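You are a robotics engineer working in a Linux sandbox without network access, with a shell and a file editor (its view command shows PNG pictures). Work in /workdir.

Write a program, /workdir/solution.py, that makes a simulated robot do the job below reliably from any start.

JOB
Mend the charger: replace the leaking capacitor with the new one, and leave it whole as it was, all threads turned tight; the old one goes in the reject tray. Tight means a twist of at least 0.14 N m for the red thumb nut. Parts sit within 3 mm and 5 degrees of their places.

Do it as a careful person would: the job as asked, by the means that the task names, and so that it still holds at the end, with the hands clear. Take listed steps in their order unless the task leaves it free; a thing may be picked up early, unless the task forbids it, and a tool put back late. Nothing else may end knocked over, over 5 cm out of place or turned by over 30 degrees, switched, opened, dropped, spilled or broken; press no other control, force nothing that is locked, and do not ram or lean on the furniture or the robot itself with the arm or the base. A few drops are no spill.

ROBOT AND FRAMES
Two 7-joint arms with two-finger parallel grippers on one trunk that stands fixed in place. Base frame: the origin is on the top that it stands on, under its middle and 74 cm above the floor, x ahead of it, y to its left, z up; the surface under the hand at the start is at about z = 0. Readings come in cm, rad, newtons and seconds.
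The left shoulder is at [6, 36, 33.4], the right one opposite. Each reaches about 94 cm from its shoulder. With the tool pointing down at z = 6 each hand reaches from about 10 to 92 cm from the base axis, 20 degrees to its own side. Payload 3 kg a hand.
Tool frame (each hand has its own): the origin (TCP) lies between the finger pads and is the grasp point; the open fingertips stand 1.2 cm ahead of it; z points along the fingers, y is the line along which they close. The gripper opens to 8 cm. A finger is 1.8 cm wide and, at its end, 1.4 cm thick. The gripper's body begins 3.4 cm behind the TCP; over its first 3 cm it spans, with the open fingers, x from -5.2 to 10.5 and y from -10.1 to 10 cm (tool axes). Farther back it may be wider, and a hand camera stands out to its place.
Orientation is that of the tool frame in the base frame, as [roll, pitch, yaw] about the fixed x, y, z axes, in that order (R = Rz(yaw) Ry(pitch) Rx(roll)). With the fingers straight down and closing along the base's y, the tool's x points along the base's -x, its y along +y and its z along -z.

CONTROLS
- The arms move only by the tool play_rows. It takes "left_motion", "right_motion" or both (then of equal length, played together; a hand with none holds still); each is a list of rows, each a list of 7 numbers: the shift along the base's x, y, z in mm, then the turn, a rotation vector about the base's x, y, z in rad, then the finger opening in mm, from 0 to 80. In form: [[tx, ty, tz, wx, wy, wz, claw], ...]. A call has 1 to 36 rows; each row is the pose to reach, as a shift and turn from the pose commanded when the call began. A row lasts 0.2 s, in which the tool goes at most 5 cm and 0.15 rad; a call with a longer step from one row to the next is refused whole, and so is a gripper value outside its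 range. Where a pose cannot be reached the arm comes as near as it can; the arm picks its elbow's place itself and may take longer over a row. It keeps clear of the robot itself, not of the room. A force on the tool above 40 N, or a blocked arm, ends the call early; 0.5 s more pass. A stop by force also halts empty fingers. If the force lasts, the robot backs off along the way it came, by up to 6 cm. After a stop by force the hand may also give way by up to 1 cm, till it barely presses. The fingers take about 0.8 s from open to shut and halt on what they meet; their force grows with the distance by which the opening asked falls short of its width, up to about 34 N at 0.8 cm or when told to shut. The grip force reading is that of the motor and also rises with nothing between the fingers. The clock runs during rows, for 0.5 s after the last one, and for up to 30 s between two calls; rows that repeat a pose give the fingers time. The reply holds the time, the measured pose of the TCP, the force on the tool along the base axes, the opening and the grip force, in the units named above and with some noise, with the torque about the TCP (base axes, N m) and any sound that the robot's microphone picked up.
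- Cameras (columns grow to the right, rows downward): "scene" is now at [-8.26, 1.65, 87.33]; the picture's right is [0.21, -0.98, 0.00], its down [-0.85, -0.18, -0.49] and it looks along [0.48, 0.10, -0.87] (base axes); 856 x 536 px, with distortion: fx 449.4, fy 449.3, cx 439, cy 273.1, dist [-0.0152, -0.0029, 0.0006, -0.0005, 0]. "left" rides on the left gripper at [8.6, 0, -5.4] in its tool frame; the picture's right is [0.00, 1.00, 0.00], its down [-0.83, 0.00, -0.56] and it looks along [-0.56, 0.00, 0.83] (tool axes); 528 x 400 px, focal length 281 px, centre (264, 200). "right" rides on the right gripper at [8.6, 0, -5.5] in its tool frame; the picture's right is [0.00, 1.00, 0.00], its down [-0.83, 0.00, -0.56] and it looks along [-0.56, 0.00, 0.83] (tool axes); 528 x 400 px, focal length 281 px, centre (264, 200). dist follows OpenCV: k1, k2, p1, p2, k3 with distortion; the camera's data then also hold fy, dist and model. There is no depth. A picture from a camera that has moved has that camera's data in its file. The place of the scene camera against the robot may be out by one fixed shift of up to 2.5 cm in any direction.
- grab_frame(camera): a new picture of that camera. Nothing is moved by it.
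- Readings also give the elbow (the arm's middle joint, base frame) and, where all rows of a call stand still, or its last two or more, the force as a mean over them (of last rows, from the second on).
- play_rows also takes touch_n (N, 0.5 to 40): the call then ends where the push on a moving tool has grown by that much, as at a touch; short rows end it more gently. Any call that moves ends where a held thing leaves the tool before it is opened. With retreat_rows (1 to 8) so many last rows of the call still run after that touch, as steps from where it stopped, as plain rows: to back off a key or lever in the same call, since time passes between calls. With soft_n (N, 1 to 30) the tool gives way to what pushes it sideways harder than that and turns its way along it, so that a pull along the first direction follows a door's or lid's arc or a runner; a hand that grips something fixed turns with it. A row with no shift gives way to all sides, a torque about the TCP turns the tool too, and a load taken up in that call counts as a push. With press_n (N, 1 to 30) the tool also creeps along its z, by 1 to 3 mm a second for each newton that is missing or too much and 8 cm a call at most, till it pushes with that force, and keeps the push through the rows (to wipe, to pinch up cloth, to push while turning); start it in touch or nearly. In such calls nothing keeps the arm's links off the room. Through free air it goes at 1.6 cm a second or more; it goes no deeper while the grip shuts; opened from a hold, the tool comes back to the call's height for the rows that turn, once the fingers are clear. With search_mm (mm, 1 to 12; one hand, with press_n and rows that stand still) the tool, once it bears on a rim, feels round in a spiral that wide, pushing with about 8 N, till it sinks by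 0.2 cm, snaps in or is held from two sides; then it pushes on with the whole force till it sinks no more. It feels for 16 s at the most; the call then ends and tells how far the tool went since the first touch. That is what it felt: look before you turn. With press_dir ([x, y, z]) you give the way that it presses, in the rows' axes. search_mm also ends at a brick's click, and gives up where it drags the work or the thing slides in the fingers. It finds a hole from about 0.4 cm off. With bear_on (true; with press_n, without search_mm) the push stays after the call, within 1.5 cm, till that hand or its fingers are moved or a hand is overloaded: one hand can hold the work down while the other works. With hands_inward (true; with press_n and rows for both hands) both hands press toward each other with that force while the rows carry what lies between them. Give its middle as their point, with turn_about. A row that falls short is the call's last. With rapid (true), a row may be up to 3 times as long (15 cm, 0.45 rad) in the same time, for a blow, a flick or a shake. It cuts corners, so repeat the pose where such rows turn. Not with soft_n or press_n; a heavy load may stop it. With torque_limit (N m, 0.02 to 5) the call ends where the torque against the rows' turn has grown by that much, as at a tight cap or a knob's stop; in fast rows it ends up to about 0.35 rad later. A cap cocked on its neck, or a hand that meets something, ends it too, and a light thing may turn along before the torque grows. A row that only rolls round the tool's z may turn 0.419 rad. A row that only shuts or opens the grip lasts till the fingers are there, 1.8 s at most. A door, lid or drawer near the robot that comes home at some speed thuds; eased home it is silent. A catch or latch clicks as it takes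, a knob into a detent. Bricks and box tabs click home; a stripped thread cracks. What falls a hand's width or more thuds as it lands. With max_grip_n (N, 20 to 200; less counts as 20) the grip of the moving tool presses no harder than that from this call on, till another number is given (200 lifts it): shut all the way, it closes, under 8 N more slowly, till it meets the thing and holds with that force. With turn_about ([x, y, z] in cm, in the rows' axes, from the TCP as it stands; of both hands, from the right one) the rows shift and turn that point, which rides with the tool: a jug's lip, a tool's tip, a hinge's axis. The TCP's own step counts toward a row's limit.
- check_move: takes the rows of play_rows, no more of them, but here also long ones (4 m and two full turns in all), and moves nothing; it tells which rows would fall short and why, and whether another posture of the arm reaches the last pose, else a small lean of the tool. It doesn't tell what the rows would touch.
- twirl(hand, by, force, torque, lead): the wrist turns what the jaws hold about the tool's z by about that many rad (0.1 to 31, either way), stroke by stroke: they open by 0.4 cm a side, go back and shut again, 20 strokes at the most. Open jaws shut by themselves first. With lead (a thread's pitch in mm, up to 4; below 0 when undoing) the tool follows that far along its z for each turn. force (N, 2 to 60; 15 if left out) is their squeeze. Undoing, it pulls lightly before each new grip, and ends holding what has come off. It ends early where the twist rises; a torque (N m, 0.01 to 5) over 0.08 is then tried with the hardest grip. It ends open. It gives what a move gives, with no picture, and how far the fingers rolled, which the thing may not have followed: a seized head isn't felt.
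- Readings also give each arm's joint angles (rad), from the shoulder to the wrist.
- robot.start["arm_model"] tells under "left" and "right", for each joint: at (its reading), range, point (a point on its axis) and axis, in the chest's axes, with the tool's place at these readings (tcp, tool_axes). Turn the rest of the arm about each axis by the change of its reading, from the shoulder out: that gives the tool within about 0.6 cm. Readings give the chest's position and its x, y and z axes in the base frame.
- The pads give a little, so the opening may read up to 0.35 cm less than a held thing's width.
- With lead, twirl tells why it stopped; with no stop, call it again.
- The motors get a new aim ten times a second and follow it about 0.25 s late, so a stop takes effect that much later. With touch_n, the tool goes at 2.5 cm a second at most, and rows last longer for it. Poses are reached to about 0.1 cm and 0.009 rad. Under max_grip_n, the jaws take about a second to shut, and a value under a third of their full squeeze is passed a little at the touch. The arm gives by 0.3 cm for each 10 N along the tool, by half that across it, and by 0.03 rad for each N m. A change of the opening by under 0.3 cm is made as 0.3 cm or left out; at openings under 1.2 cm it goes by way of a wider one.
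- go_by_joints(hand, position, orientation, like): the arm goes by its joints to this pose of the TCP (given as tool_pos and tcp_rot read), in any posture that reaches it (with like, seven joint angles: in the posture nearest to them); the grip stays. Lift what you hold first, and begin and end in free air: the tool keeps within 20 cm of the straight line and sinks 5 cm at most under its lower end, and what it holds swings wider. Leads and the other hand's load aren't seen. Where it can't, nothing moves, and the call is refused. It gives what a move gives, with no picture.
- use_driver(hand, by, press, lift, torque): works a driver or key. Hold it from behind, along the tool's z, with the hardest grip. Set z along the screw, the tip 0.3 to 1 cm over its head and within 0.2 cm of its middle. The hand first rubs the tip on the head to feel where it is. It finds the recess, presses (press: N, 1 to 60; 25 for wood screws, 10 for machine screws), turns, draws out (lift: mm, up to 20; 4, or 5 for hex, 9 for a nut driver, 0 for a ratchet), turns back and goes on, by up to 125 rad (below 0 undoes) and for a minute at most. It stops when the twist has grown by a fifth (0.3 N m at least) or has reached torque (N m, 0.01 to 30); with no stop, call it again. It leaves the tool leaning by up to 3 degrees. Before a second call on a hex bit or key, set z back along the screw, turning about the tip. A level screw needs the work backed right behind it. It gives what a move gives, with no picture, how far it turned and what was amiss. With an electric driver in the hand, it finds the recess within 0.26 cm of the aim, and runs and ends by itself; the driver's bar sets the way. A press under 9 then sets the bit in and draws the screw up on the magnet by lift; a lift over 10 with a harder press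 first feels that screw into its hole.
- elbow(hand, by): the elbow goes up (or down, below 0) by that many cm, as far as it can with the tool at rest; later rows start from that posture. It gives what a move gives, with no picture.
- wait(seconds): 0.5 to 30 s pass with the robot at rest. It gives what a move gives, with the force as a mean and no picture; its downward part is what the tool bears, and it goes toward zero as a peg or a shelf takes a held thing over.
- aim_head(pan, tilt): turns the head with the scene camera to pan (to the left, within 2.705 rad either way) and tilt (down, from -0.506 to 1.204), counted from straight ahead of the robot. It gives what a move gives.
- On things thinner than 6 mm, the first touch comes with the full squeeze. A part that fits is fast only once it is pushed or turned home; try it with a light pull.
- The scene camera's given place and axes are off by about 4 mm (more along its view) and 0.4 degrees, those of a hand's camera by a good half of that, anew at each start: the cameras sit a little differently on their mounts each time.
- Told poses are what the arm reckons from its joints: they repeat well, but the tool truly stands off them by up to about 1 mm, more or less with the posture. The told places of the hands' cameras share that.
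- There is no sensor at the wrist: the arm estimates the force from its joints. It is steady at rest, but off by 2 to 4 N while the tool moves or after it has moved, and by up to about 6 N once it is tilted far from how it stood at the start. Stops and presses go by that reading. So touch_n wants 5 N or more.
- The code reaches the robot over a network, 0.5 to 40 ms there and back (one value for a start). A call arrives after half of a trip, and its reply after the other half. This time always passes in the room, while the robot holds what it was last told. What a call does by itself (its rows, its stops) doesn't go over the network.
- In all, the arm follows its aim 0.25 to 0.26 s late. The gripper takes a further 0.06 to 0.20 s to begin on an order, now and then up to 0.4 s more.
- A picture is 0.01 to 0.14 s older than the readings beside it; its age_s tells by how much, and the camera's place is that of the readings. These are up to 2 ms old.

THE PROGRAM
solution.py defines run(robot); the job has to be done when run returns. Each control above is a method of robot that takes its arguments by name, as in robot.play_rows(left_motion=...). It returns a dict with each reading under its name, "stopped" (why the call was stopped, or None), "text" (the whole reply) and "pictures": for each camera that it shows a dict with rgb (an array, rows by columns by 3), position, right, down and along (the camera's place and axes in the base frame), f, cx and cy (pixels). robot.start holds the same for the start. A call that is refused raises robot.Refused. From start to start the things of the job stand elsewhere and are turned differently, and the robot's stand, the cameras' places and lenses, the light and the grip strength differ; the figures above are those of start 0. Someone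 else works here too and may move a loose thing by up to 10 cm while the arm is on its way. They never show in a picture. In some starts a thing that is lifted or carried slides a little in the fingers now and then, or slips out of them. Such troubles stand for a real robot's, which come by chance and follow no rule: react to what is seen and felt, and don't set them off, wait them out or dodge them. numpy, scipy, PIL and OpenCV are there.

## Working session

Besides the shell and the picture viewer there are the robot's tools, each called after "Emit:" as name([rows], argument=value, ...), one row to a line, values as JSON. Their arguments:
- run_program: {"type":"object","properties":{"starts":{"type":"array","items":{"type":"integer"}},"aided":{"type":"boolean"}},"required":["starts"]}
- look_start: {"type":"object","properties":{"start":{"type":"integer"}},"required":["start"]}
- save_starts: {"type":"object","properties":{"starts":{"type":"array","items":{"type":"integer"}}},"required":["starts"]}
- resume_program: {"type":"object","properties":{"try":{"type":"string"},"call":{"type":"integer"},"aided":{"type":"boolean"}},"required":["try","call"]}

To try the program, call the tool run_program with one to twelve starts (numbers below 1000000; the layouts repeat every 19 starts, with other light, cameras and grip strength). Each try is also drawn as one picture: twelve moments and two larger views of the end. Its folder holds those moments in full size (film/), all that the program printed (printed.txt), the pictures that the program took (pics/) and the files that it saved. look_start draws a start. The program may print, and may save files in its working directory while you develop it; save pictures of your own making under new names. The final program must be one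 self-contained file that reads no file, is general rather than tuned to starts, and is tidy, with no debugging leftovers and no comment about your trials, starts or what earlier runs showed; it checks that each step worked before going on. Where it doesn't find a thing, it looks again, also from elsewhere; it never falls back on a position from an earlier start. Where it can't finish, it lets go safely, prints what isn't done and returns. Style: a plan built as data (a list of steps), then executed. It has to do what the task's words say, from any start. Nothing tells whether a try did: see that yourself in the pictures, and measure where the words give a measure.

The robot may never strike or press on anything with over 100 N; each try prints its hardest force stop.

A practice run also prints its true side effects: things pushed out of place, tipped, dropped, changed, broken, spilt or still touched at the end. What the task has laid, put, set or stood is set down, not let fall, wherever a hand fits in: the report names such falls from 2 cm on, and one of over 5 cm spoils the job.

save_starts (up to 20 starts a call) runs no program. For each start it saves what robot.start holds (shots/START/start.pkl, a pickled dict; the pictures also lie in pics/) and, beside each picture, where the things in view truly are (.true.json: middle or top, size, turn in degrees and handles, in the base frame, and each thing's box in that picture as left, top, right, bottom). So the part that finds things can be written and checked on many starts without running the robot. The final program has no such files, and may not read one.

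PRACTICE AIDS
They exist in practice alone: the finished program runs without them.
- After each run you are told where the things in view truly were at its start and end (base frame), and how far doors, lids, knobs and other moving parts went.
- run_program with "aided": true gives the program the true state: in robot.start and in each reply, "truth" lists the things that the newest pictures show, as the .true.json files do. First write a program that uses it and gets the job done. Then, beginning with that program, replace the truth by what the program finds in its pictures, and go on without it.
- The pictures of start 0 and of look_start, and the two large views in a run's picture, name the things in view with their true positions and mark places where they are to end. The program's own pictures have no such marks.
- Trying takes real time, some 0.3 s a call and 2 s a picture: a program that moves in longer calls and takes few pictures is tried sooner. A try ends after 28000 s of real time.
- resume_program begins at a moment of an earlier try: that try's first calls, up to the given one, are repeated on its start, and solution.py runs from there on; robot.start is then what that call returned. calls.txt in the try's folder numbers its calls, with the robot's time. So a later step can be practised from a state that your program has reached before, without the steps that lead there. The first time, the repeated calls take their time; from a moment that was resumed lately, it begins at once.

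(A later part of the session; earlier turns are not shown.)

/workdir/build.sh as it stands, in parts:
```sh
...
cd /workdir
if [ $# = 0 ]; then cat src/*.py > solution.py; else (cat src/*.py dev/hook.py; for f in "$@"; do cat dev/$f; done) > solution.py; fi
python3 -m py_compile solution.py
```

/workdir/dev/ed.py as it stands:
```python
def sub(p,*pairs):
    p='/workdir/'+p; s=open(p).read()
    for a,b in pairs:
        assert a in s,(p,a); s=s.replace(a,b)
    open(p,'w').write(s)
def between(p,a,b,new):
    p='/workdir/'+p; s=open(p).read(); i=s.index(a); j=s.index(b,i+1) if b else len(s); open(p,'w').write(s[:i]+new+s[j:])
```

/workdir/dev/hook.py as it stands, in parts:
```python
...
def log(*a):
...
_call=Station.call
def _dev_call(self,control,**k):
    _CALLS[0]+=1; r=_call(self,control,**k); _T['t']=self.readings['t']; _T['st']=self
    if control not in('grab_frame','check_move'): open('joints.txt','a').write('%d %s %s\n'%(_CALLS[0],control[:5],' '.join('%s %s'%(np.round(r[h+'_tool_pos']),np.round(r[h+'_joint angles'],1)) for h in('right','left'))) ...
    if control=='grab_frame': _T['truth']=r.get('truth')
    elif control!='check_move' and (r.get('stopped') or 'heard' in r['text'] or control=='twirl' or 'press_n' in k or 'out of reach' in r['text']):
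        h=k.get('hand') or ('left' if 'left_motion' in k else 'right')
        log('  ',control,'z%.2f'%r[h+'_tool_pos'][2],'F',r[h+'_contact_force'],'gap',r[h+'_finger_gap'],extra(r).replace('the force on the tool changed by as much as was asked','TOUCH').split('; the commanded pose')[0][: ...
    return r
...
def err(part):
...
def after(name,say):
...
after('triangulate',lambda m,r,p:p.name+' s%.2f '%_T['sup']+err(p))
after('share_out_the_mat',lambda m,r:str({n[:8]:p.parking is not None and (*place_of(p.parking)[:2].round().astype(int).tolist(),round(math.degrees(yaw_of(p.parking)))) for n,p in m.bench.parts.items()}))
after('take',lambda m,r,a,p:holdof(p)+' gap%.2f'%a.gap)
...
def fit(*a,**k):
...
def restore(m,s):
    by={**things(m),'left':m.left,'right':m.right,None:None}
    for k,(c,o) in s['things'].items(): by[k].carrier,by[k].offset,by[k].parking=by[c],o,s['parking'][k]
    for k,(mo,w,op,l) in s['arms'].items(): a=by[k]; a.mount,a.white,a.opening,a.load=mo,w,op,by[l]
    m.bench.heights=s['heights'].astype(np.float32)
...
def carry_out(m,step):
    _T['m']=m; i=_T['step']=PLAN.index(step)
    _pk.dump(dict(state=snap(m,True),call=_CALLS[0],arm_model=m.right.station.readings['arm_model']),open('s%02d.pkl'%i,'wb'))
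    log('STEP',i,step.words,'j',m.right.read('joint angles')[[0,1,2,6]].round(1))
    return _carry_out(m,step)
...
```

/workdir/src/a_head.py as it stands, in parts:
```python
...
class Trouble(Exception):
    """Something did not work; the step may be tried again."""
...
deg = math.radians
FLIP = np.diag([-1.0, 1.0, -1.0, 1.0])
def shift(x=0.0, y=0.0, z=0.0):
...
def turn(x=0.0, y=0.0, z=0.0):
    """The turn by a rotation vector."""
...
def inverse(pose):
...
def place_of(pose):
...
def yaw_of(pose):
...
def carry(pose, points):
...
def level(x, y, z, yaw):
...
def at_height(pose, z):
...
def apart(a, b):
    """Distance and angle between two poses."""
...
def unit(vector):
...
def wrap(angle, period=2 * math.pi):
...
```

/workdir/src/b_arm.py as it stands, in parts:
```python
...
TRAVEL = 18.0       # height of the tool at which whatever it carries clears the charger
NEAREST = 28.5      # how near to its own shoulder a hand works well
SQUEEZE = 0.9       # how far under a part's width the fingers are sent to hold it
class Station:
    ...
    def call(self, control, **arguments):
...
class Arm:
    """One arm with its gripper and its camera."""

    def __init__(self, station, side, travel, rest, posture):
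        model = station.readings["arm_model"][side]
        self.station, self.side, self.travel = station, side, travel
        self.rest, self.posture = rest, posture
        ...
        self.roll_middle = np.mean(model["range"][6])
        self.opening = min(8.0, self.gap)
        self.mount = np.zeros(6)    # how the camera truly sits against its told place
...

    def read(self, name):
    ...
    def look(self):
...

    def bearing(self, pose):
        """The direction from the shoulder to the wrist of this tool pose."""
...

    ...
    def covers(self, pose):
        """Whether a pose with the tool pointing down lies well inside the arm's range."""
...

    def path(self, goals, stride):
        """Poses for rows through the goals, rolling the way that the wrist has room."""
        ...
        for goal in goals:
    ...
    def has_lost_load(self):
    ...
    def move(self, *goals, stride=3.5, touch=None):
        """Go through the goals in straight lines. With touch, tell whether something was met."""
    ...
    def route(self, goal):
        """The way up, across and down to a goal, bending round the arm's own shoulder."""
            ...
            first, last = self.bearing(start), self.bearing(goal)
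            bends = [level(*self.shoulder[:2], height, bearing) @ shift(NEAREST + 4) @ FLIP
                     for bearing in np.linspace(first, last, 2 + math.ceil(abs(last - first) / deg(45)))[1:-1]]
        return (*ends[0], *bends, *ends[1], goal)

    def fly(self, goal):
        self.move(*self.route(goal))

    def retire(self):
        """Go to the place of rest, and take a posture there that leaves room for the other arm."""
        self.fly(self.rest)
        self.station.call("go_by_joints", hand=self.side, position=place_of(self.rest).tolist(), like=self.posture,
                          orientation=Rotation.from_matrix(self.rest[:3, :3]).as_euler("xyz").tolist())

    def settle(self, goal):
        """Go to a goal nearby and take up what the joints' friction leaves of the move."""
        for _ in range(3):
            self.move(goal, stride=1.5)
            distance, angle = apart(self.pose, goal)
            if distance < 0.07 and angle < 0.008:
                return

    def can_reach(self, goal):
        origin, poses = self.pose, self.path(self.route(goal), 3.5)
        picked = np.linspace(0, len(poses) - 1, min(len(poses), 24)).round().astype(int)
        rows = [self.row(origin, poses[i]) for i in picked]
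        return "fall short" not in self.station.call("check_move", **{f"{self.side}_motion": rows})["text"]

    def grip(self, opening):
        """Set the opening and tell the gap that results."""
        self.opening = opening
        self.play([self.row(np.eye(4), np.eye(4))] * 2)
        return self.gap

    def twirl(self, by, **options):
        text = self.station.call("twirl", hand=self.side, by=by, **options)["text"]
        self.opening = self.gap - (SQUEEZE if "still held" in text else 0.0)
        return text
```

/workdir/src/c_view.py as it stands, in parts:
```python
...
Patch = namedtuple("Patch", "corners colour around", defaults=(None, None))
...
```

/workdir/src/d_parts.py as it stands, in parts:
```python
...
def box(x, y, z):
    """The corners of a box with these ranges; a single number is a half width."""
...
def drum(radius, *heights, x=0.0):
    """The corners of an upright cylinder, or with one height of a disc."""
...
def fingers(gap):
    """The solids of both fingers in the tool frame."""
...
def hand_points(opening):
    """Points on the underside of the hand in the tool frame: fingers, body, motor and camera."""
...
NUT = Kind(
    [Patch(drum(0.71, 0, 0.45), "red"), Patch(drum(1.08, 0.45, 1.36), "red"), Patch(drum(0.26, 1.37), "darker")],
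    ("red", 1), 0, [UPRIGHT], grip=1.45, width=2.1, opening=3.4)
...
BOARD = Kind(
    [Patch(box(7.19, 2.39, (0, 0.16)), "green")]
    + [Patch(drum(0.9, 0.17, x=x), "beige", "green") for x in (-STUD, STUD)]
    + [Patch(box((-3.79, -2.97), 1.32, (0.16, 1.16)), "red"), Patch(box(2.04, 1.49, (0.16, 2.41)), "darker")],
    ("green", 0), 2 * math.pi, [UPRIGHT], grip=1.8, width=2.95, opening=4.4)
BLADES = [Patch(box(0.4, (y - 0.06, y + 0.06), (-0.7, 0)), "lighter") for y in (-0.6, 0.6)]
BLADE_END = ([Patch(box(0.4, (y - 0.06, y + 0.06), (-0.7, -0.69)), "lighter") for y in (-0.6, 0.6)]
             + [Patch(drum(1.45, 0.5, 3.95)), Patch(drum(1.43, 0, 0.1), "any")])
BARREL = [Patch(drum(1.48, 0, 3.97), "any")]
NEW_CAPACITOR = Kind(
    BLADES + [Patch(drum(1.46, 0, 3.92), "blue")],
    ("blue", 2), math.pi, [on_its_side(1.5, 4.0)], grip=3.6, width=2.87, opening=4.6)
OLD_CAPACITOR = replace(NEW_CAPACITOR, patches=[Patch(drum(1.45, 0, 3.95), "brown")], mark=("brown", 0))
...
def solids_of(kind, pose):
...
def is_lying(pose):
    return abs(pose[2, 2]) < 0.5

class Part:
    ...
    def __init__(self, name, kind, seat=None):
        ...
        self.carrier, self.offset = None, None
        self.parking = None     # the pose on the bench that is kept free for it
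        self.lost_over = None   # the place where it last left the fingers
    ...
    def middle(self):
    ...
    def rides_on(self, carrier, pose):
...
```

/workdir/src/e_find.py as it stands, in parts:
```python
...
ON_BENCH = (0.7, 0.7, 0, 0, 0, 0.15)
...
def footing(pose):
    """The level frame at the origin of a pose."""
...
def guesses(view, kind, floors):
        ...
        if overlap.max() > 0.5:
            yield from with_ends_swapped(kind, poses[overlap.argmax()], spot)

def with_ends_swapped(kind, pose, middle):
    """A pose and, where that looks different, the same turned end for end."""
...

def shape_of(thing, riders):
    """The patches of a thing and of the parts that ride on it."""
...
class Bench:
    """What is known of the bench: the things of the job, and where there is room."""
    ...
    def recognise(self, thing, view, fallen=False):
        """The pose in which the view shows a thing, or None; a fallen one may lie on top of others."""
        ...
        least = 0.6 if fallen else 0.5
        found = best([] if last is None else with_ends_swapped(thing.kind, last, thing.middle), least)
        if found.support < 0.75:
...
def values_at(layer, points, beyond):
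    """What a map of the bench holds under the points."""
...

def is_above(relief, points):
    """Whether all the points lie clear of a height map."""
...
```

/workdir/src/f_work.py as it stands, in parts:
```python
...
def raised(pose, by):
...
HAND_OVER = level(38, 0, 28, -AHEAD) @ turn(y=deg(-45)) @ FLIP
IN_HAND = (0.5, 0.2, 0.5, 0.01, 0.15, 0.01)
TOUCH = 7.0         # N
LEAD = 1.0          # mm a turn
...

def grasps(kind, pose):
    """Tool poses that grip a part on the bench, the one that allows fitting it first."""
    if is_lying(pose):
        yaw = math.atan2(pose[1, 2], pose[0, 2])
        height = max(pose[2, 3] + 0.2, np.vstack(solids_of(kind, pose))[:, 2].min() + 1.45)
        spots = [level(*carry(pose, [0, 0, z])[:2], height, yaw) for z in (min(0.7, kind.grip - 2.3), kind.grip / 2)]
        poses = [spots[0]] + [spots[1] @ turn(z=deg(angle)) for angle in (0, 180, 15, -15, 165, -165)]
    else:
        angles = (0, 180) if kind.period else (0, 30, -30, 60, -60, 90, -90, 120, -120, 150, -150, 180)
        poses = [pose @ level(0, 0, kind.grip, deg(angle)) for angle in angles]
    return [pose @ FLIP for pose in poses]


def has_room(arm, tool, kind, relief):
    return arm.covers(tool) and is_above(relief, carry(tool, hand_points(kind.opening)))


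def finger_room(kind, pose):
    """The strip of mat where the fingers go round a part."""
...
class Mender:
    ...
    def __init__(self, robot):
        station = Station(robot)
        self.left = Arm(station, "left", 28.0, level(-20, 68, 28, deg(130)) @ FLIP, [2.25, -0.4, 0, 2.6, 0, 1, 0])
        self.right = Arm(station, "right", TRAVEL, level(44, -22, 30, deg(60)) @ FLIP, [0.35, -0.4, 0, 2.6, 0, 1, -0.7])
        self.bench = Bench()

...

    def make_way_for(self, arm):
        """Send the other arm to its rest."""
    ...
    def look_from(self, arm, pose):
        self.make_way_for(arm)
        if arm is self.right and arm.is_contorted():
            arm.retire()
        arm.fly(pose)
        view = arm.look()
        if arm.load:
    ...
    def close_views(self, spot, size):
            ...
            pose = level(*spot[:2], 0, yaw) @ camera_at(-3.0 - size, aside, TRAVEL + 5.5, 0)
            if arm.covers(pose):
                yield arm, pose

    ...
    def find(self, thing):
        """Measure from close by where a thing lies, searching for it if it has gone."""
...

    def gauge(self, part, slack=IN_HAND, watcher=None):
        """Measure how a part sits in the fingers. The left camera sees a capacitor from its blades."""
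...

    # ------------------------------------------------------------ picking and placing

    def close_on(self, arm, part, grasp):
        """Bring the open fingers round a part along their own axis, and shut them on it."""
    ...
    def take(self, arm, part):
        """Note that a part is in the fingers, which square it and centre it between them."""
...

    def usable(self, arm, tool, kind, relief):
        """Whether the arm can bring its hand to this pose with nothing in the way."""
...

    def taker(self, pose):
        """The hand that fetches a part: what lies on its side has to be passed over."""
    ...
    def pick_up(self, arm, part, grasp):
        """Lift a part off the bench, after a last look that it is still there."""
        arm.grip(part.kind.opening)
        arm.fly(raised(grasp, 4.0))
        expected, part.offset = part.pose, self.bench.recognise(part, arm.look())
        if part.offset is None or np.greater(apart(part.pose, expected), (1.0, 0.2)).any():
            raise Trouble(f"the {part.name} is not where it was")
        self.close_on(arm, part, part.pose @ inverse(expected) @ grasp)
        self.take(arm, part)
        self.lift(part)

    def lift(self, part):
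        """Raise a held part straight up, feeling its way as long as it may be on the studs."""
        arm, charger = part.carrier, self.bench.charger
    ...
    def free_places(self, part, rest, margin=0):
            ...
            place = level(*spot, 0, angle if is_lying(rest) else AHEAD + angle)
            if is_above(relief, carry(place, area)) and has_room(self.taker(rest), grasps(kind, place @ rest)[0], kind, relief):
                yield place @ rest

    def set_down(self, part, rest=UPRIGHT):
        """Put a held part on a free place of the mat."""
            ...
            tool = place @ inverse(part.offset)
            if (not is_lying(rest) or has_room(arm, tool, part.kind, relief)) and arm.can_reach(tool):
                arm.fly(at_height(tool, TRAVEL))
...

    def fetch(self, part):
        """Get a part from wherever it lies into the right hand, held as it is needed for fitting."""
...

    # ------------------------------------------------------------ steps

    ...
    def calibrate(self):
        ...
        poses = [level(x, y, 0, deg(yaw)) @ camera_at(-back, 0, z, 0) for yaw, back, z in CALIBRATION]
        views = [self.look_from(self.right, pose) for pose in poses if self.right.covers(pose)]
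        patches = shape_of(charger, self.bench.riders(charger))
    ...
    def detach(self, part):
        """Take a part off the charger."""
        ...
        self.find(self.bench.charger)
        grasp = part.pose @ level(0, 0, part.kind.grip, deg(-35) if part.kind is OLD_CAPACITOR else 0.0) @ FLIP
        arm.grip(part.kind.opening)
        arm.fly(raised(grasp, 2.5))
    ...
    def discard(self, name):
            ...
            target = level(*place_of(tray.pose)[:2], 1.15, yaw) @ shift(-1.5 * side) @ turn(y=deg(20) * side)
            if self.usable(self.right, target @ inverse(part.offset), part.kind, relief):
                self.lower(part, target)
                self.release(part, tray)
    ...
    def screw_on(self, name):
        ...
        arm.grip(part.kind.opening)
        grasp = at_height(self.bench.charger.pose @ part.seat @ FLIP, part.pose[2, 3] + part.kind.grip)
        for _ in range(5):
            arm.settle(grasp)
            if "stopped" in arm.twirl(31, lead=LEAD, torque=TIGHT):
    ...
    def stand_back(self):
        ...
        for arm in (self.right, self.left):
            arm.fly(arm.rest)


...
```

View /tmp/m.png

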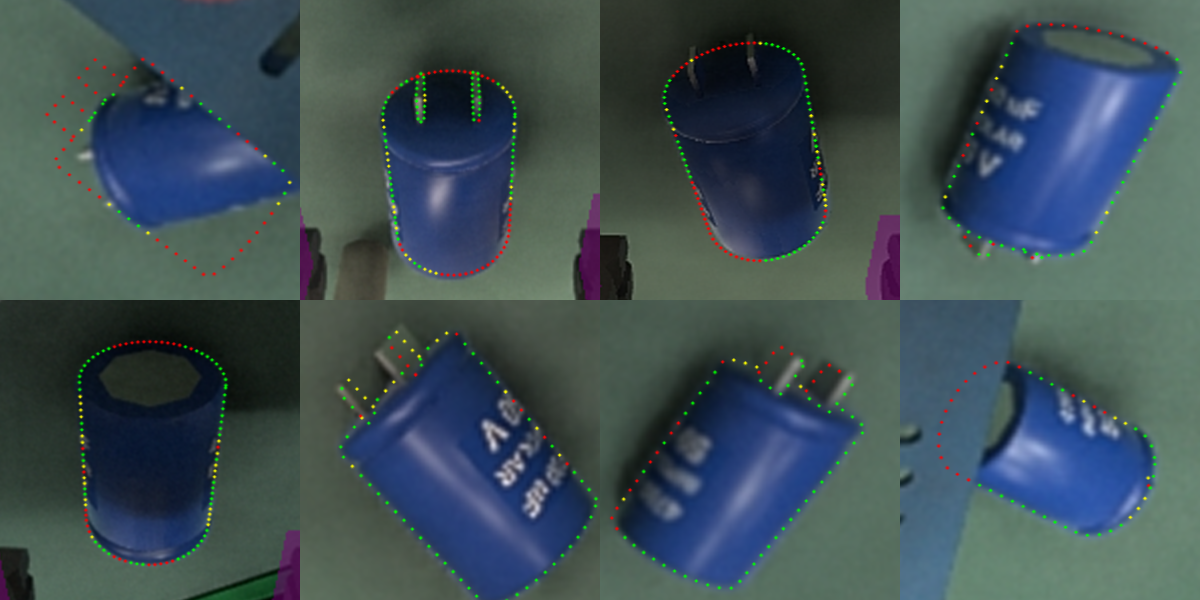

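```bash
cd /workdir && python3 - <<'E'
exec(open('/workdir/dev/ed.py').read())
# ---- arm
between('src/b_arm.py','    def __init__(self, station, side','        self.opening = min','''    def __init__(self, station, side, travel, way_out):
        model = station.readings["arm_model"][side]
        self.station, self.side = station, side
        self.travel = travel        # the height at which it crosses the bench
        self.way_out = way_out      # the bearings by which it swings to its place of rest
        self.shoulder = np.add(model["point"][0], station.readings["chest position"])
        self.outward = math.copysign(1.0, self.shoulder[1])
        self.roll_middle = np.mean(model["range"][6])
''')
between('src/b_arm.py','    def bearing(self','    def path(','''    def reach_to(self, pose):
        """The level line from the shoulder to the wrist of a tool pose."""
        return (carry(pose, [0, 0, -21]) - self.shoulder)[:2]

    def bearing(self, pose):
        return math.atan2(*self.reach_to(pose)[::-1])

    def roll_at(self, pose):
        """The last joint's angle from its middle, with the tool pointing down at this pose."""
        return wrap(self.bearing(pose) - yaw_of(pose @ FLIP) + self.outward * self.roll_middle)

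    def rolled(self, pose, roll):
        """A downward pose, turned so that the last joint stands this far from its middle."""
        return pose @ turn(z=roll - self.roll_at(pose))

    def strain(self, pose):
        """How far a downward pose lies outside the range in which the arm moves freely."""
        own = np.linalg.norm(self.reach_to(pose))
        other = math.dist(pose[:2, 3], self.shoulder[:2] * [1, -1])
        return np.maximum([NEAREST - own, own - 80, 17 - other, 10 * (abs(self.roll_at(pose)) - 2.15)], 0).sum()

    def tucked(self, bearing, height):
        """The pose near the shoulder in which the arm points along a bearing."""
        return level(*self.shoulder[:2], height, bearing) @ shift(NEAREST + 7) @ FLIP

''')
sub('src/b_arm.py',('''            bends = [level(*self.shoulder[:2], height, bearing) @ shift(NEAREST + 4) @ FLIP
                     for bearing in np.linspace(first, last, 2 + math.ceil(abs(last - first) / deg(45)))[1:-1]]
''','''            bearings = np.linspace(first, last, 2 + math.ceil(abs(last - first) / deg(45)))
            bends = [self.tucked(bearing, height) for bearing in bearings[1:-1]]
'''))
between('src/b_arm.py','    def fly(self','    def settle','''    def fly(self, goal):
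        """Go to a goal over the top of everything, with the elbow up."""
        along, elbow = unit(self.reach_to(self.pose)), self.read("elbow") - self.shoulder
        if abs(along[0] * elbow[1] - along[1] * elbow[0]) > 8:
            self.station.call("elbow", hand=self.side, by=30)
        self.move(*self.route(goal))

    def swing(self, bearings):
        """Turn about the shoulder from bearing to bearing, in the arm's plain posture."""
        for bearing in bearings:
            pose = self.tucked(bearing, RESTING)
            self.station.call("go_by_joints", hand=self.side, position=place_of(pose).tolist(),
                              orientation=Rotation.from_matrix(pose[:3, :3]).as_euler("xyz").tolist(),
                              like=[-self.outward * bearing, -0.6, 0, 2.7, 0, 1.0, 0])

    def is_resting(self):
        return apart(self.pose, self.tucked(self.way_out[-1], RESTING))[0] < 2

    def is_twisted(self):
        """Whether the upper arm has rolled over, which leaves it little room to move."""
        return abs(self.read("joint angles")[2]) > 1.5

    def retire(self):
        """Go to the place of rest, out of the other arm's way."""
        if not self.is_resting():
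            self.fly(self.tucked(self.way_out[0], RESTING))
            self.swing(self.way_out)

    def wake(self):
        """Get ready to move over the bench."""
        if self.is_twisted():
            self.retire()
        if self.is_resting():
            self.swing(self.way_out[-2::-1])

''')
sub('src/b_arm.py',('NEAREST = 28.5 ','RESTING = 29.0      # height of the tool at rest\nNEAREST = 28.5 '))
# ---- find
between('src/e_find.py','            yield from with_ends_swapped','def shape_of','''            yield from lookalikes(kind, poses[overlap.argmax()], spot)


def lookalikes(kind, pose, middle):
    """A pose and those with the same rough outline: turned end for end, or rolled over."""
    ends = [pose, shift(*middle) @ turn(z=math.pi) @ shift(*-middle) @ pose]
    if is_lying(pose) and kind.period:
        return [end @ turn(z=deg(roll)) for end in ends for roll in (0, 45, 90, 135)]
    return ends if kind is BOARD else ends[:1]


''')
sub('src/e_find.py',('with_ends_swapped(thing.kind','lookalikes(thing.kind'),('return ends if kind is BOARD else','return ends if kind.period > math.pi else'))
between('src/e_find.py','def is_above',None,'''def clash(relief, points):
    """How deep the points dip into a height map, all told."""
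    return np.maximum(values_at(relief, points, beyond=30) - np.maximum(points[:, 2], 0), 0).sum()
''')
sub('src/d_parts.py',('BLADE_END = ([Patch(box(0.4, (y - 0.06, y + 0.06), (-0.7, -0.69)), "lighter") for y in (-0.6, 0.6)]\n             + [Patch(drum(1.45, 0.5, 3.95)), Patch(drum(1.43, 0, 0.1), "any")])',
'BLADE_TIPS = [Patch(box(0.4, (y - 0.06, y + 0.06), (-0.7, -0.69)), "lighter") for y in (-0.6, 0.6)]\nBLADE_END = BLADE_TIPS + [Patch(drum(1.45, 0.5, 3.95)), Patch(drum(1.43, 0, 0.1), "any")]'))
# ---- work
f='src/f_work.py'
between(f,'def grasps(','def finger_room','''def grasps(kind, pose):
    """Tool poses that grip a part on the bench, the one that allows fitting it first."""
    if not is_lying(pose):
        angles = (0, 180) if kind.period else (0, 30, -30, 60, -60, 90, -90, 120, -120, 150, -150, 180)
        return [pose @ level(0, 0, kind.grip, deg(angle)) @ FLIP for angle in angles]
    yaw = math.atan2(pose[1, 2], pose[0, 2])
    height = max(pose[2, 3] + 0.2, np.vstack(solids_of(kind, pose))[:, 2].min() + 1.45)
    foot, waist = (level(*carry(pose, [0, 0, z])[:2], height, yaw) for z in (min(0.7, kind.grip - 2.3), kind.grip / 2))
    return [foot @ FLIP] + [raised(waist, abs(lean) / 100) @ turn(z=deg(angle)) @ turn(y=deg(lean)) @ FLIP
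                            for lean in (0, 25, -25) for angle in (0, 180, 15, -15, 165, -165, 30, -30, 150, -150)]


def awkwardness(arm, tool, kind, relief):
    """How badly a tool pose suits an arm and its open hand; zero if there is room all round."""
    return arm.strain(tool) + clash(relief, carry(tool, hand_points(kind.opening)))


''')
between(f,'        self.left = Arm(','        self.bench = Bench()','''        self.left = Arm(station, "left", RESTING, [0.0, deg(65), deg(130)])
        self.right = Arm(station, "right", TRAVEL, [deg(20)])
''')
between(f,'    def make_way_for','        arm.fly(pose)\n','''    def call_on(self, arm):
        """Get one arm ready for work, with the other at rest."""
        (self.left if arm is self.right else self.right).retire()
        arm.wake()

    def can_reach(self, arm, pose):
        self.call_on(arm)
        return arm.can_reach(pose)

    def look_from(self, arm, pose):
        self.call_on(arm)
''')
sub(f,('            if arm.covers(pose):\n','            if not arm.strain(pose):\n'),
('''            self.make_way_for(arm)
            if arm.can_reach(pose):
''','''            if self.can_reach(arm, pose):
'''),
('if self.right.covers(pose)]','if not self.right.strain(pose)]'),
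('if is_above(relief, carry(place, area)) and has_room(self.taker(rest), grasps(kind, place @ rest)[0], kind, relief):\n                yield place @ rest',
 'if not clash(relief, carry(place, area)):\n                if not awkwardness(self.taker(rest), grasps(kind, place @ rest)[0], kind, relief):\n                    yield place @ rest'),
('if (not is_lying(rest) or has_room(arm, tool, part.kind, relief)) and arm.can_reach(tool):','if not (is_lying(rest) and awkwardness(arm, tool, part.kind, relief)) and self.can_reach(arm, tool):'),
('''            if self.usable(self.right, target @ inverse(part.offset), part.kind, relief):
''','''            tool = target @ inverse(part.offset)
            if not awkwardness(self.right, tool, part.kind, relief) and self.can_reach(self.right, tool):
'''),
('''        grasp = part.pose @ level(0, 0, part.kind.grip, deg(-35) if part.kind is OLD_CAPACITOR else 0.0) @ FLIP
''','''        grasp = part.pose @ level(0, 0, part.kind.grip, -SKEW if part.kind is OLD_CAPACITOR else 0.0) @ FLIP
        if part.kind is NUT:
            grasp = arm.rolled(grasp, STROKE / 2)
'''),
('TOUCH = 7.0 ','SKEW = deg(35)      # the hand\'s turn from the line of the studs that clears them at the socket\nSTROKE = 2.7        # the wrist\'s turn in one stroke on a nut\nTOUCH = 7.0 '),
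('''        grasp = at_height(self.bench.charger.pose @ part.seat @ FLIP, part.pose[2, 3] + part.kind.grip)
''','''        grasp = at_height(self.bench.charger.pose @ part.seat @ FLIP, part.pose[2, 3] + part.kind.grip)
        grasp = arm.rolled(grasp, -STROKE / 2)
'''),
('            arm.fly(arm.rest)\n','            arm.retire()\n'),
)
between(f,'    def gauge(','    # ------------------------------------------------------------ picking','''    def gauge(self, part):
        """Measure how a part sits in the right hand."""
        patches = BARREL if part.kind is NEW_CAPACITOR else part.kind.patches
        found = fit(patches, part.pose, [self.right.look()], IN_HAND, self.right.pose, reaches=(14, 8, 4, 2))
        if found.support < 0.45:
            raise Trouble(f"the {part.name} was not seen in the fingers")
        part.rides_on(self.right, found.pose)

    def gauge_blades(self, part):
        """Measure with the left camera how the blades of a held capacitor stand."""
        view = self.left.look()
        poses = [part.pose @ turn(z=deg(roll)) for roll in range(0, 180, 15)]
        fits = [fit(BLADE_END, pose, [view], (0.3, 0.3, 0.3, 0.05, 0.05, 0.2), reaches=(10, 5, 3, 2)) for pose in poses]
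        tips = [fit(BLADE_TIPS, found.pose, [view], (0.03, 0.03, 0, 0, 0, 0.03), reaches=(3, 2)) for found in fits]
        found = max(tips, key=lambda found: found.support)
        if found.support < 0.5:
            raise Trouble(f"the blades of the {part.name} were not seen")
        part.rides_on(part.carrier, found.pose)

''')
between(f,'    def usable(','    def taker','')
sub(f,('''        expected, part.offset = part.pose, self.bench.recognise(part, arm.look())
        if part.offset is None or np.greater(apart(part.pose, expected), (1.0, 0.2)).any():
            raise Trouble(f"the {part.name} is not where it was")
        self.close_on(arm, part, part.pose @ inverse(expected) @ grasp)
''','''        found = fit(part.kind.patches, part.pose, [arm.look()], ON_BENCH, footing(part.pose), reaches=(20, 10, 5, 2))
        if found.support < 0.35 or np.greater(apart(part.pose, found.pose), (1.0, 0.2)).any():
            raise Trouble(f"the {part.name} is not where it was")
        grasp, part.offset = found.pose @ inverse(part.pose) @ grasp, found.pose
        self.close_on(arm, part, grasp)
'''))
between(f,'    def fetch(','    # ------------------------------------------------------------ steps','''    def choose_grasp(self, part):
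        """An arm and a grasp for a part on the bench, and whether it can be fitted from that grasp."""
        relief, options = self.bench.relief(without=part), grasps(part.kind, part.pose)
        proper = options[:1] if part.kind.period or is_lying(part.pose) else options
        choices = [(self.taker(part.pose), grasp, True) for grasp in proper]
        choices += [(arm, grasp, False) for arm in (self.right, self.left) for grasp in options]
        costs = [awkwardness(arm, grasp, part.kind, relief) for arm, grasp, _ in choices]
        for index in np.argsort(costs, kind="stable"):
            if costs[index] < 30 and self.can_reach(*choices[index][:2]):
                return choices[index]
        raise Trouble(f"neither hand can get at the {part.name}")

    def fetch(self, part):
        """Get a part from wherever it lies into the right hand, held as it is needed for fitting."""
        if part.carrier is self.bench.charger:
            self.detach(part)
        for _ in range(4):
            if part.carrier is self.right and part.is_ready:
                return
            if part.carrier is not None:
                self.set_down(part, part.kind.rests[-1 if is_lying(part.offset, 25) else 0])
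            self.find(part)
            arm, grasp, proper = self.choose_grasp(part)
            self.pick_up(arm, part, grasp)
            if proper and arm is self.left:
                self.pass_over(part)
            part.is_ready = proper
        raise Trouble(f"the {part.name} cannot be taken the right way")

    def pass_over(self, part):
        """Give a part that the left hand holds crosswise to the right hand, top first."""
        left, right = self.left, self.right
        left.fly(HAND_OVER)
        if part.kind is NEW_CAPACITOR:
            self.gauge_blades(part)
        along = -part.pose[:3, 2]
        across = unit(np.cross(along, left.pose[:3, 2]))
        facing = part.pose @ shift(z=part.kind.grip)
        facing[:3, :3] = np.array([np.cross(across, along), across, along]).T
        skew = yaw_of(FLIP @ inverse(facing) @ part.pose)
        roll = min(np.radians(range(-35, 36, 5)), key=lambda roll: abs(abs(wrap(skew + roll, math.pi)) - SKEW) + abs(roll) / 2)
        grasp = facing @ turn(z=roll if part.kind.period else 0.0)
        right.grip(part.kind.opening)
        right.move(grasp @ shift(z=-10), grasp @ shift(z=-3))
        self.close_on(right, part, grasp)
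        self.take(right, part)
        left.load = None
        left.grip(part.kind.opening)
        left.move(left.pose @ shift(1.0, 0, -1.5), stride=1.0)
        if part.kind is NEW_CAPACITOR:
            self.gauge_blades(part)
        left.move(left.pose @ shift(4.0, 0, -4.0), stride=1.5)
        self.call_on(right)

    def recover(self):
        """Bring the hands into free air after a trouble, and note a part that has left the fingers."""
        for arm in (self.right, self.left):
            if arm.has_lost_load():
                part, arm.load = arm.load, None
                part.lost_over, part.carrier, part.offset = part.middle, None, None
            if arm.load is None and arm.opening < arm.gap - 0.3:
                arm.grip(min(arm.gap + 1.2, 8.0))
            if arm.pose[2, 3] < TRAVEL - 1:
                back = arm.pose @ shift(z=-3.0)
                arm.move(back, at_height(back, max(TRAVEL, back[2, 3])), stride=1.0)

''')
sub(f,('''part.kind.rests[-1 if is_lying(part.offset, 25) else 0])''','''part.kind.rests[-1 if is_lying(part.offset) else 0])'''),
('''        self.take(arm, part)
        self.lift(part)

    def take_off''','''        self.take(arm, part)
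        part.is_ready = True
        self.lift(part)

    def take_off'''),
('''        """Lift a part off the bench, after a last look that it is still there."""
''','''        """Lift a part off the bench, after a last look that it is still there."""
        part.is_ready = False
'''))
sub('src/d_parts.py',('        self.parking = None ','        self.is_ready = False   # whether the hand holds it as it is needed for fitting\n        self.parking = None '),('return abs(pose[2, 2]) < 0.5','return abs(pose[2, 2]) < 0.7'))
sub('dev/hook.py',("after('share_out_the_mat',lambda m,r:str({n[:8]:p.parking is not None and (*place_of(p.parking)[:2].round().astype(int).tolist(),round(math.degrees(yaw_of(p.parking)))) for n,p in m.bench.parts.items()}))",
"after('gauge_blades',lambda m,r,p:'%s hold%s spin%.1f '%(p.carrier.side,place_of(p.offset),math.degrees(yaw_of((FLIP if p.carrier is m.right else turn(y=deg(90)))@p.offset)))+err(p))\nafter('choose_grasp',lambda m,r,p:'%s %s %s yaw%.0f cost%.1f'%(r[0].side,r[2],place_of(r[1]),math.degrees(yaw_of(r[1]@FLIP)),awkwardness(r[0],r[1],p.kind,m.bench.relief(without=p))))"),
("    log('STEP',i,","    if i==3: log(str({n[:8]:p.parking is not None and (*place_of(p.parking)[:2].round().astype(int).tolist(),round(math.degrees(yaw_of(p.parking)))) for n,p in m.bench.parts.items()}))\n    log('STEP',i,"),
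("    _CALLS[0]+=1; r=_call(self,control,**k);","    r=_call(self,control,**k); _CALLS[0]+=1;"),
("a.mount,a.white,a.opening,a.load=mo,w,op,by[l]","a.mount,a.white,a.opening,a.load=mo,w,op,by[l]"))
E
grep -n "make_way_for\|covers\|has_room\|is_above\|usable" src/*.py; ./build.sh full.py
```

```text
src/c_view.py:58:        """This view without the pixels that a part covers."""
```

Emit:
run_program(starts=[2,0,16,13], aided=true)

```text
start 2: the program ran to its end; ended at 687 s after 298 calls; force stops 0; side effects: regulator is still touched; picture: runs/026_start2/film.png
truly, at the start (base frame, cm): regulator board middle [32.8, 15.0, 7.9], turned -90.0 degrees; slotted guard middle [32.8, 15.0, 9.5], turned -90.0 degrees; new capacitor middle [25.0, -8.4, 1.5], turned 135.0 degrees; red thumb nut middle [32.8, 20.8, 10.9], turned -90.0 degrees; red thumb nut middle [32.8, 9.2, 10.9], turned -90.0 degrees; leaking capacitor middle [32.8, 15.0, 4.2], turned -90.0 degrees; reject tray top [41.8, -3.3, 0.4], turned 97.0 degrees; charger middle [36.0, 15.0, 5.6], turned -90.0 degrees; charger leaflet middle [59.4, 10.4, 13.3], turned -90.0 degrees; wiring chart middle [64.9, -48.0, 13.3], turned -90.0 degrees; reject tray middle [41.8, -3.3, 1.4], turned -83.0 degrees; red plug middle [36.3, -26.2, 0.7], turned -20.0 degrees
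truly, at the end (base frame, cm): regulator board middle [32.9, 15.2, 12.5], turned -91.0 degrees; spacer sleeve middle [32.9, -18.1, 1.6], turned -90.0 degrees; spacer sleeve middle [26.9, -14.1, 1.6], turned -90.0 degrees; slotted guard middle [27.9, 33.0, 0.8], turned -90.0 degrees; new capacitor middle [32.6, 15.1, 4.2], turned 90.0 degrees; red thumb nut middle [31.0, -1.2, 0.7], turned -172.0 degrees; red thumb nut middle [35.0, -13.2, 0.7], turned -172.0 degrees; leaking capacitor middle [42.6, -3.7, 1.9], turned -72.0 degrees; reject tray top [41.8, -3.3, 0.4], turned 97.0 degrees; charger middle [35.9, 14.9, 5.6], turned -90.0 degrees; capacitor holder middle [19.2, 8.4, 0.6], turned -92.0 degrees; reject tray middle [41.8, -3.3, 1.4], turned -83.0 degrees; charger leaflet middle [59.4, 10.4, 13.3], turned -90.0 degrees; yellow plug middle [32.6, -23.4, 0.7], turned -20.0 degrees; black plug middle [28.7, -24.2, 0.7], turned -20.0 degrees; white plug middle [25.0, -25.4, 0.7], turned -20.0 degrees
256 While trying to put the board back: the board is not where it was.
282 While trying to put the board back: the board does not go down.
290 While trying to put the board back: the board does not go down.
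298 While trying to put the board back: the board does not go down.
298 Not done: put the board back; put the second sleeve back; put the first sleeve back; put the guard back; turn the second thumb nut tight; turn the fir

start 0: the program ran to its end; ended at 712 s after 301 calls; force stops 0; side effects: none; picture: runs/026_start0/film.png
truly, at the start (base frame, cm): regulator board middle [32.8, 15.0, 7.9], turned -90.0 degrees; slotted guard middle [32.8, 15.0, 9.5], turned -90.0 degrees; new capacitor middle [24.1, 18.1, 1.5], turned 151.0 degrees; red thumb nut middle [32.8, 20.8, 10.9], turned -90.0 degrees; red thumb nut middle [32.8, 9.2, 10.9], turned -90.0 degrees; leaking capacitor middle [32.8, 15.0, 4.2], turned -90.0 degrees; reject tray top [38.5, -1.2, 0.4], turned 97.0 degrees; charger leaflet middle [56.7, 16.7, 13.3], turned -89.0 degrees; reject tray middle [38.5, -1.2, 1.4], turned -83.0 degrees; charger middle [36.0, 15.0, 5.6], turned -90.0 degrees; red plug middle [36.3, -26.2, 0.7], turned -20.0 degrees; yellow plug middle [32.6, -23.4, 0.7], turned -20.0 degrees; capacitor holder middle [25.1, 0.4, 0.6], turned -119.0 degrees; black plug middle [28.7, -24.2, 0.7], turned -20.0 degrees
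truly, at the end (base frame, cm): regulator board middle [15.0, 17.1, 1.3], turned -90.0 degrees; spacer sleeve middle [40.6, -9.0, 1.6], turned -96.0 degrees; spacer sleeve middle [26.0, -10.9, 1.6], turned -90.0 degrees; slotted guard middle [28.1, 35.1, 0.8], turned -90.0 degrees; new capacitor middle [41.0, -11.7, 1.5], turned 62.0 degrees; red thumb nut middle [29.1, -17.1, 0.7], turned 180.0 degrees; red thumb nut middle [27.1, -6.1, 0.7], turned -179.0 degrees; leaking capacitor middle [39.8, -2.4, 1.9], turned -71.0 degrees; reject tray top [38.5, -1.2, 0.4], turned 97.0 degrees; reject tray middle [38.5, -1.2, 1.4], turned -83.0 degrees; yellow plug middle [32.6, -23.4, 0.7], turned -20.0 degrees; red plug middle [36.3, -26.2, 0.7], turned -20.0 degrees; black plug middle [28.7, -24.2, 0.7], turned -20.0 degrees; capacitor holder middle [25.1, 0.4, 0.6], turned -119.0 degrees; white plug middle [25.0, -25.4, 0.7], turned -20.0 degrees; charger middle [35.9, 14.9, 5.6], turned -90.0 degrees
244 While trying to plug in the new capacitor: the new capacitor is not where it was.
265 While trying to plug in the new capacitor: the new capacitor is not where it was.
283 While trying to plug in the new capacitor: the fingers met something on their way to the new capacitor.
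301 While trying to plug in the new capacitor: the fingers met something on their way to the new capacitor.
301 Not done: plug in the new capacitor; put the board back; put the second sleeve back; put the first sleeve back; put the guard back; turn the second th

start 16: the program ran to its end; ended at 408 s after 197 calls; force stops 0; side effects: power nut is still touched; picture: runs/026_start16/film.png
truly, at the start (base frame, cm): regulator board middle [22.8, 20.0, 7.9], turned -90.0 degrees; slotted guard middle [22.8, 20.0, 9.5], turned -90.0 degrees; new capacitor middle [11.3, 17.3, 1.5], turned -106.0 degrees; red thumb nut middle [22.8, 25.8, 10.9], turned -90.0 degrees; red thumb nut middle [22.8, 14.2, 10.9], turned -90.0 degrees; leaking capacitor middle [22.8, 20.0, 4.2], turned -90.0 degrees; reject tray top [27.9, -0.5, 0.4], turned 86.0 degrees; charger leaflet middle [46.4, 26.0, 13.3], turned -87.0 degrees; charger middle [26.0, 20.0, 5.6], turned -90.0 degrees; reject tray middle [27.9, -0.5, 1.4], turned -94.0 degrees
truly, at the end (base frame, cm): regulator board middle [22.7, 19.9, 7.9], turned -90.0 degrees; spacer sleeve middle [22.7, 25.7, 8.5], turned -90.0 degrees; spacer sleeve middle [22.8, 14.1, 8.5], turned -90.0 degrees; slotted guard middle [22.7, 19.9, 9.5], turned -90.0 degrees; new capacitor middle [11.3, 17.3, 1.5], turned -106.0 degrees; red thumb nut middle [22.7, 25.7, 17.1], turned -65.0 degrees; red thumb nut middle [20.0, -0.1, 0.7], turned -143.0 degrees; leaking capacitor middle [22.7, 19.9, 4.2], turned -90.0 degrees; reject tray top [27.9, -0.5, 0.4], turned 86.0 degrees; charger middle [25.9, 20.0, 5.6], turned -90.0 degrees; charger leaflet middle [46.4, 26.0, 13.3], turned -87.0 degrees; capacitor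 holder middle [13.9, 6.1, 0.6], turned -91.0 degrees; reject tray middle [27.9, -0.5, 1.4], turned -94.0 degrees
110 While trying to undo the second thumb nut: there is no room for the second nut.
139 While trying to undo the second thumb nut: there is no room for the second nut.
168 While trying to undo the second thumb nut: there is no room for the second nut.
197 While trying to undo the second thumb nut: there is no room for the second nut.
197 Not done: undo the second thumb nut; lift off the guard; lift off the first sleeve; lift off the second sleeve; lift off the board; put the leaking ca

start 13: the program ran to its end; ended at 435 s after 108 calls; force stops 0; side effects: power guard is still touched; picture: runs/026_start13/film.png
truly, at the start (base frame, cm): regulator board middle [27.8, 25.0, 7.9], turned -90.0 degrees; slotted guard middle [27.8, 25.0, 9.5], turned -90.0 degrees; new capacitor middle [36.6, 43.4, 1.5], turned -31.0 degrees; red thumb nut middle [27.8, 30.8, 10.9], turned -90.0 degrees; red thumb nut middle [27.8, 19.2, 10.9], turned -90.0 degrees; leaking capacitor middle [27.8, 25.0, 4.2], turned -90.0 degrees; reject tray top [32.1, 5.7, 0.4], turned 87.0 degrees; charger leaflet middle [54.2, 20.5, 13.3], turned -100.0 degrees; charger middle [31.0, 25.0, 5.6], turned -90.0 degrees; reject tray middle [32.1, 5.7, 1.4], turned -93.0 degrees
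truly, at the end (base frame, cm): regulator board middle [27.8, 25.0, 7.9], turned -90.0 degrees; spacer sleeve middle [27.7, 30.8, 8.5], turned -90.0 degrees; spacer sleeve middle [27.8, 19.2, 8.5], turned -90.0 degrees; slotted guard middle [27.8, 25.0, 17.2], turned -90.0 degrees; new capacitor middle [36.6, 43.4, 1.5], turned -31.0 degrees; red thumb nut middle [21.0, -8.2, 0.7], turned 130.0 degrees; red thumb nut middle [36.0, -6.0, 0.7], turned -111.0 degrees; leaking capacitor middle [27.7, 25.0, 4.2], turned -90.0 degrees; reject tray top [32.1, 5.7, 0.4], turned 87.0 degrees; charger middle [30.9, 25.0, 5.6], turned -90.0 degrees; capacitor holder middle [16.5, 15.3, 0.6], turned -105.0 degrees; reject tray middle [32.1, 5.7, 1.4], turned -93.0 degrees; charger leaflet middle [54.2, 20.5, 13.3], turned -100.0 degrees; yellow plug middle [27.6, -13.4, 0.7], turned -20.0 degrees; black plug middle [23.7, -14.2, 0.7], turned -20.0 degrees; white plug middle [20.0, -15.4, 0.7], turned -20.0 degrees
108 While trying to lift off the guard: there is no room for the guard.
108 While trying to lift off the guard: there is no room for the guard.
108 While trying to lift off the guard: there is no room for the guard.
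108 While trying to lift off the guard: there is no room for the guard.
108 Not done: lift off the guard; lift off the first sleeve; lift off the second sleeve; lift off the board; put the leaking capacitor in the reject tray;
```

```bash
cd /workdir; sed -n '/STEP 10/,$p' runs/026_start2/log.txt | cut -c1-215 | head -34; echo; sed -n '/STEP 10/,$p' runs/026_start0/log.txt | cut -c1-170 | head -22; grep -h "old capa'" runs/026_start*/log.txt | cut -c1-220
```

```text
[205 557] STEP 10 plug in the new capacitor j [0.6 0.4 0.1 0.4]
[208 561]    find new capacitor [25.37 -8.53  1.5 ] yaw-45.8 tilt90.0 err[ 0.37 -0.13  0.  ] true 135.0/90
[213 571]    choose_grasp left True [24.49 -7.63  1.7 ] yaw-46 cost0.0
[221 584]    take hold[0.68 0.   0.14] rot[ -0.4 -90.    0.4] gap2.84
[224 590]    gauge_blades left hold[ 0.84  0.1  -0.07] spin0.8 [38.13 -0.82 28.86] yaw-88.5 tilt45.8 err[ 0.13 -0.12  0.46] true 91.0/45
[229 602]    take hold[0.02 0.   3.58] rot[  0.4   0.5 145.6] gap2.88
[232 605]    gauge_blades right hold[-0.09 -0.29  3.69] spin145.7 [38.32 -0.52 28.99] yaw-88.3 tilt45.3 err[0.12 0.08 0.39] true 92.0/45
[239 620]    elbow z30.01 F [-0.9, 1.4, 0.0] gap 2.88 right hand out of reach, approached as far as the arm can: row 1 
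[241 623]    find charger [35.94 15.1   5.6 ] yaw90.2 tilt0.0 err[ 0.04  0.2  -0.  ] true -90.0/0
[243 625]    gauge hold[ 0.02 -0.11  3.71] rot[ -0.   -0.3 -34.3] s0.86 [32.66 14.88  5.72] yaw90.3 tilt0.9 err[ 0.06  0.18 -0.08] true 90.0/0
[245 629]    play_rows z6.67 F [-1.9, -0.9, 4.5] gap 2.88 stopped in row 8 (right hand): TOUCH 
[245 629]    slide_home new capacitor left 0.51 F[-1.9 -0.9  4.5]
[246 634]    play_rows z6.19 F [-0.2, -0.7, 2.2] gap 2.88 the right tool went since the first touch: [-0.13, 0.09, -0.49] | heard: snap | stopped in row 3 (right hand): it sank and bears again, or is held from two s
[247 634]    gauge hold[ 0.14 -0.14  3.66] rot[ -0.4   0.4 -34.3] s0.91 [32.67 15.21  4.15] yaw89.9 tilt1.1 err[ 0.07  0.11 -0.05] true 90.0/4
[249 637] STEP 11 put the board back j [ 1.   0.5  0.1 -1. ]
[252 639]    find board [39.04 33.05  1.21] yaw89.9 tilt0.0 err[ 0.14  0.05 -0.09] true -90.0/0
[253 639]    choose_grasp right True [39.04 33.05  1.8 ] yaw90 cost0.0
[256 642] *** While trying to put the board back: the board is not where it was.
[266 652]    find board [35.74 37.14  1.2 ] yaw90.9 tilt0.0 err[ 0.04  0.04 -0.1 ] true -89.0/0
[267 652]    choose_grasp right True [35.74 37.14  1.8 ] yaw91 cost0.0
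[273 660]    take hold[-0.01  0.    1.85] rot[ 0.2 -0.   0. ] gap2.95
[277 664]    find charger [36.18 15.11  5.6 ] yaw90.1 tilt0.0 err[ 0.28  0.21 -0.  ] true -90.0/0
[279 666]    gauge hold[ 0.01 -0.1   1.81] rot[0.  0.  0.3] s0.77 [33.04 15.12 13.53] yaw90.4 tilt0.1 err[ 0.14  0.02 -0.07] true -90.0/0
[282 670]    play_rows z13.13 F [-1.1, -1.6, 2.5] gap 2.95 stopped in row 7 (right hand): TOUCH 
[282 670]    slide_home board left 4.62 F[-1.1 -1.6  2.5]
[282 670] *** While trying to put the board back: the board does not go down.
[286 674]    find charger [36.14 15.19  5.6 ] yaw89.0 tilt0.0 err[ 0.24  0.29 -0.  ] true -90.0/0
[288 675]    gauge hold[ 0.01 -0.1   1.84] rot[-0.  -0.1  0.2] s0.76 [32.96 15.28 13.53] yaw89.1 tilt0.1 err[0.06 0.08 0.03] true -91.0/0
[290 679]    play_rows z13.14 F [-0.1, -1.0, 2.5] gap 2.95 stopped in row 8 (right hand): TOUCH 
[290 679]    slide_home board left 4.60 F[-0.1 -1.   2.5]
[290 679] *** While trying to put the board back: the board does not go down.
[294 682]    find charger [36.15 15.18  5.6 ] yaw89.1 tilt0.0 err[ 0.25  0.28 -0.  ] true -90.0/0
[296 684]    gauge hold[ 0.02 -0.09  1.81] rot[ 0.  -0.   0.2] s0.77 [32.97 15.23 13.56] yaw89.2 tilt0.3 err[ 0.07  0.03 -0.04] true -91.0/0
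[298 687]    play_rows z13.15 F [-1.3, -0.6, 3.1] gap 2.95 stopped in row 7 (right hand): TOUCH 

[209 563] STEP 10 plug in the new capacitor j [0.6 0.4 0.2 0.5]
[212 568]    find new capacitor [24.28 17.93  1.5 ] yaw-29.3 tilt90.0 err[ 0.18 -0.17 -0.  ] true 151.0/90
[213 568]    choose_grasp right False [24.25 18.01  1.7 ] yaw151 cost0.0
[219 577]    take hold[-1.81  0.    0.26] rot[-127.1    0.  -127.4] gap2.86
[225 587]    play_rows z1.74 F [0.1, 0.9, 2.1] gap 2.86 stopped in row 8 (right hand): TOUCH 
[230 594]    find new capacitor [ 31.5  -10.91   1.5 ] yaw0.5 tilt90.0 err[ 0.   -0.01  0.  ] true 91.0/90
[231 595]    elbow z18.06 F [-0.9, 0.5, -0.3] gap 4.58 right hand out of reach, approached as far as the arm can: row 1 
[241 612]    choose_grasp right False [ 30.59 -10.92   1.7 ] yaw0 cost0.0
[244 616] *** While trying to plug in the new capacitor: the new capacitor is not where it was.
[251 625]    find new capacitor [ 41.14 -11.9    1.5 ] yaw61.1 tilt90.0 err[ 0.14 -0.2   0.  ] true 62.0/90
[262 642]    choose_grasp right False [ 41.13 -11.82   1.95] yaw151 cost0.5
[265 648] *** While trying to plug in the new capacitor: the new capacitor is not where it was.
[269 655]    find new capacitor [ 41.15 -11.9    1.5 ] yaw128.3 tilt90.0 err[ 0.15 -0.2   0.  ] true 62.0/90
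[279 672]    choose_grasp right False [ 41.13 -11.83   1.95] yaw-58 cost0.5
[283 679]    play_rows z3.86 F [-1.7, 2.3, -0.8] gap 4.58 stopped in row 6 (right hand): TOUCH 
[283 679] *** While trying to plug in the new capacitor: the fingers met something on their way to the new capacitor.
[287 688]    find new capacitor [ 41.15 -11.9    1.5 ] yaw128.3 tilt90.0 err[ 0.15 -0.2   0.  ] true 62.0/90
[297 705]    choose_grasp right False [ 41.13 -11.82   1.95] yaw-58 cost0.5
[301 712]    play_rows z3.81 F [-1.5, 0.0, -0.5] gap 4.58 stopped in row 6 (right hand): TOUCH 
[301 712] *** While trying to plug in the new capacitor: the fingers met something on their way to the new capacitor.
[301 712] *** Not done: plug in the new capacitor; put the board back; put the second sleeve back; put the first sleeve back; put the guard back; turn the second thumb nu
[34 53] {'old capa': False, 'new capa': (31, -11, 0), 'board': (15, 17, 90), 'first sl': (26, -11, 90), 'second s': (40, -10, 90), 'guard': (28, 35, 90), 'first nu': (27, -7, 90), 'second n': (27, -15, 90)}
[37 54] {'old capa': False, 'new capa': (26, -6, 0), 'board': (13, -7, 120), 'first sl': (13, 9, 90), 'second s': (13, 4, 60), 'guard': (20, 3, 90), 'first nu': (36, -4, 90), 'second n': (20, -8, 90)}
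[39 53] {'old capa': False, 'new capa': (25, -13, 0), 'board': False, 'first sl': (33, -10, 90), 'second s': (21, 6, 120), 'guard': (16, -7, 120), 'first nu': (20, 1, 180), 'second n': (29, 36, 30)}
[34 52] {'old capa': False, 'new capa': (30, -9, 0), 'board': (39, 33, 90), 'first sl': (27, -14, 90), 'second s': (33, -18, 90), 'guard': (28, 32, 60), 'first nu': (35, -14, 90), 'second n': (31, -1, 90)}
```

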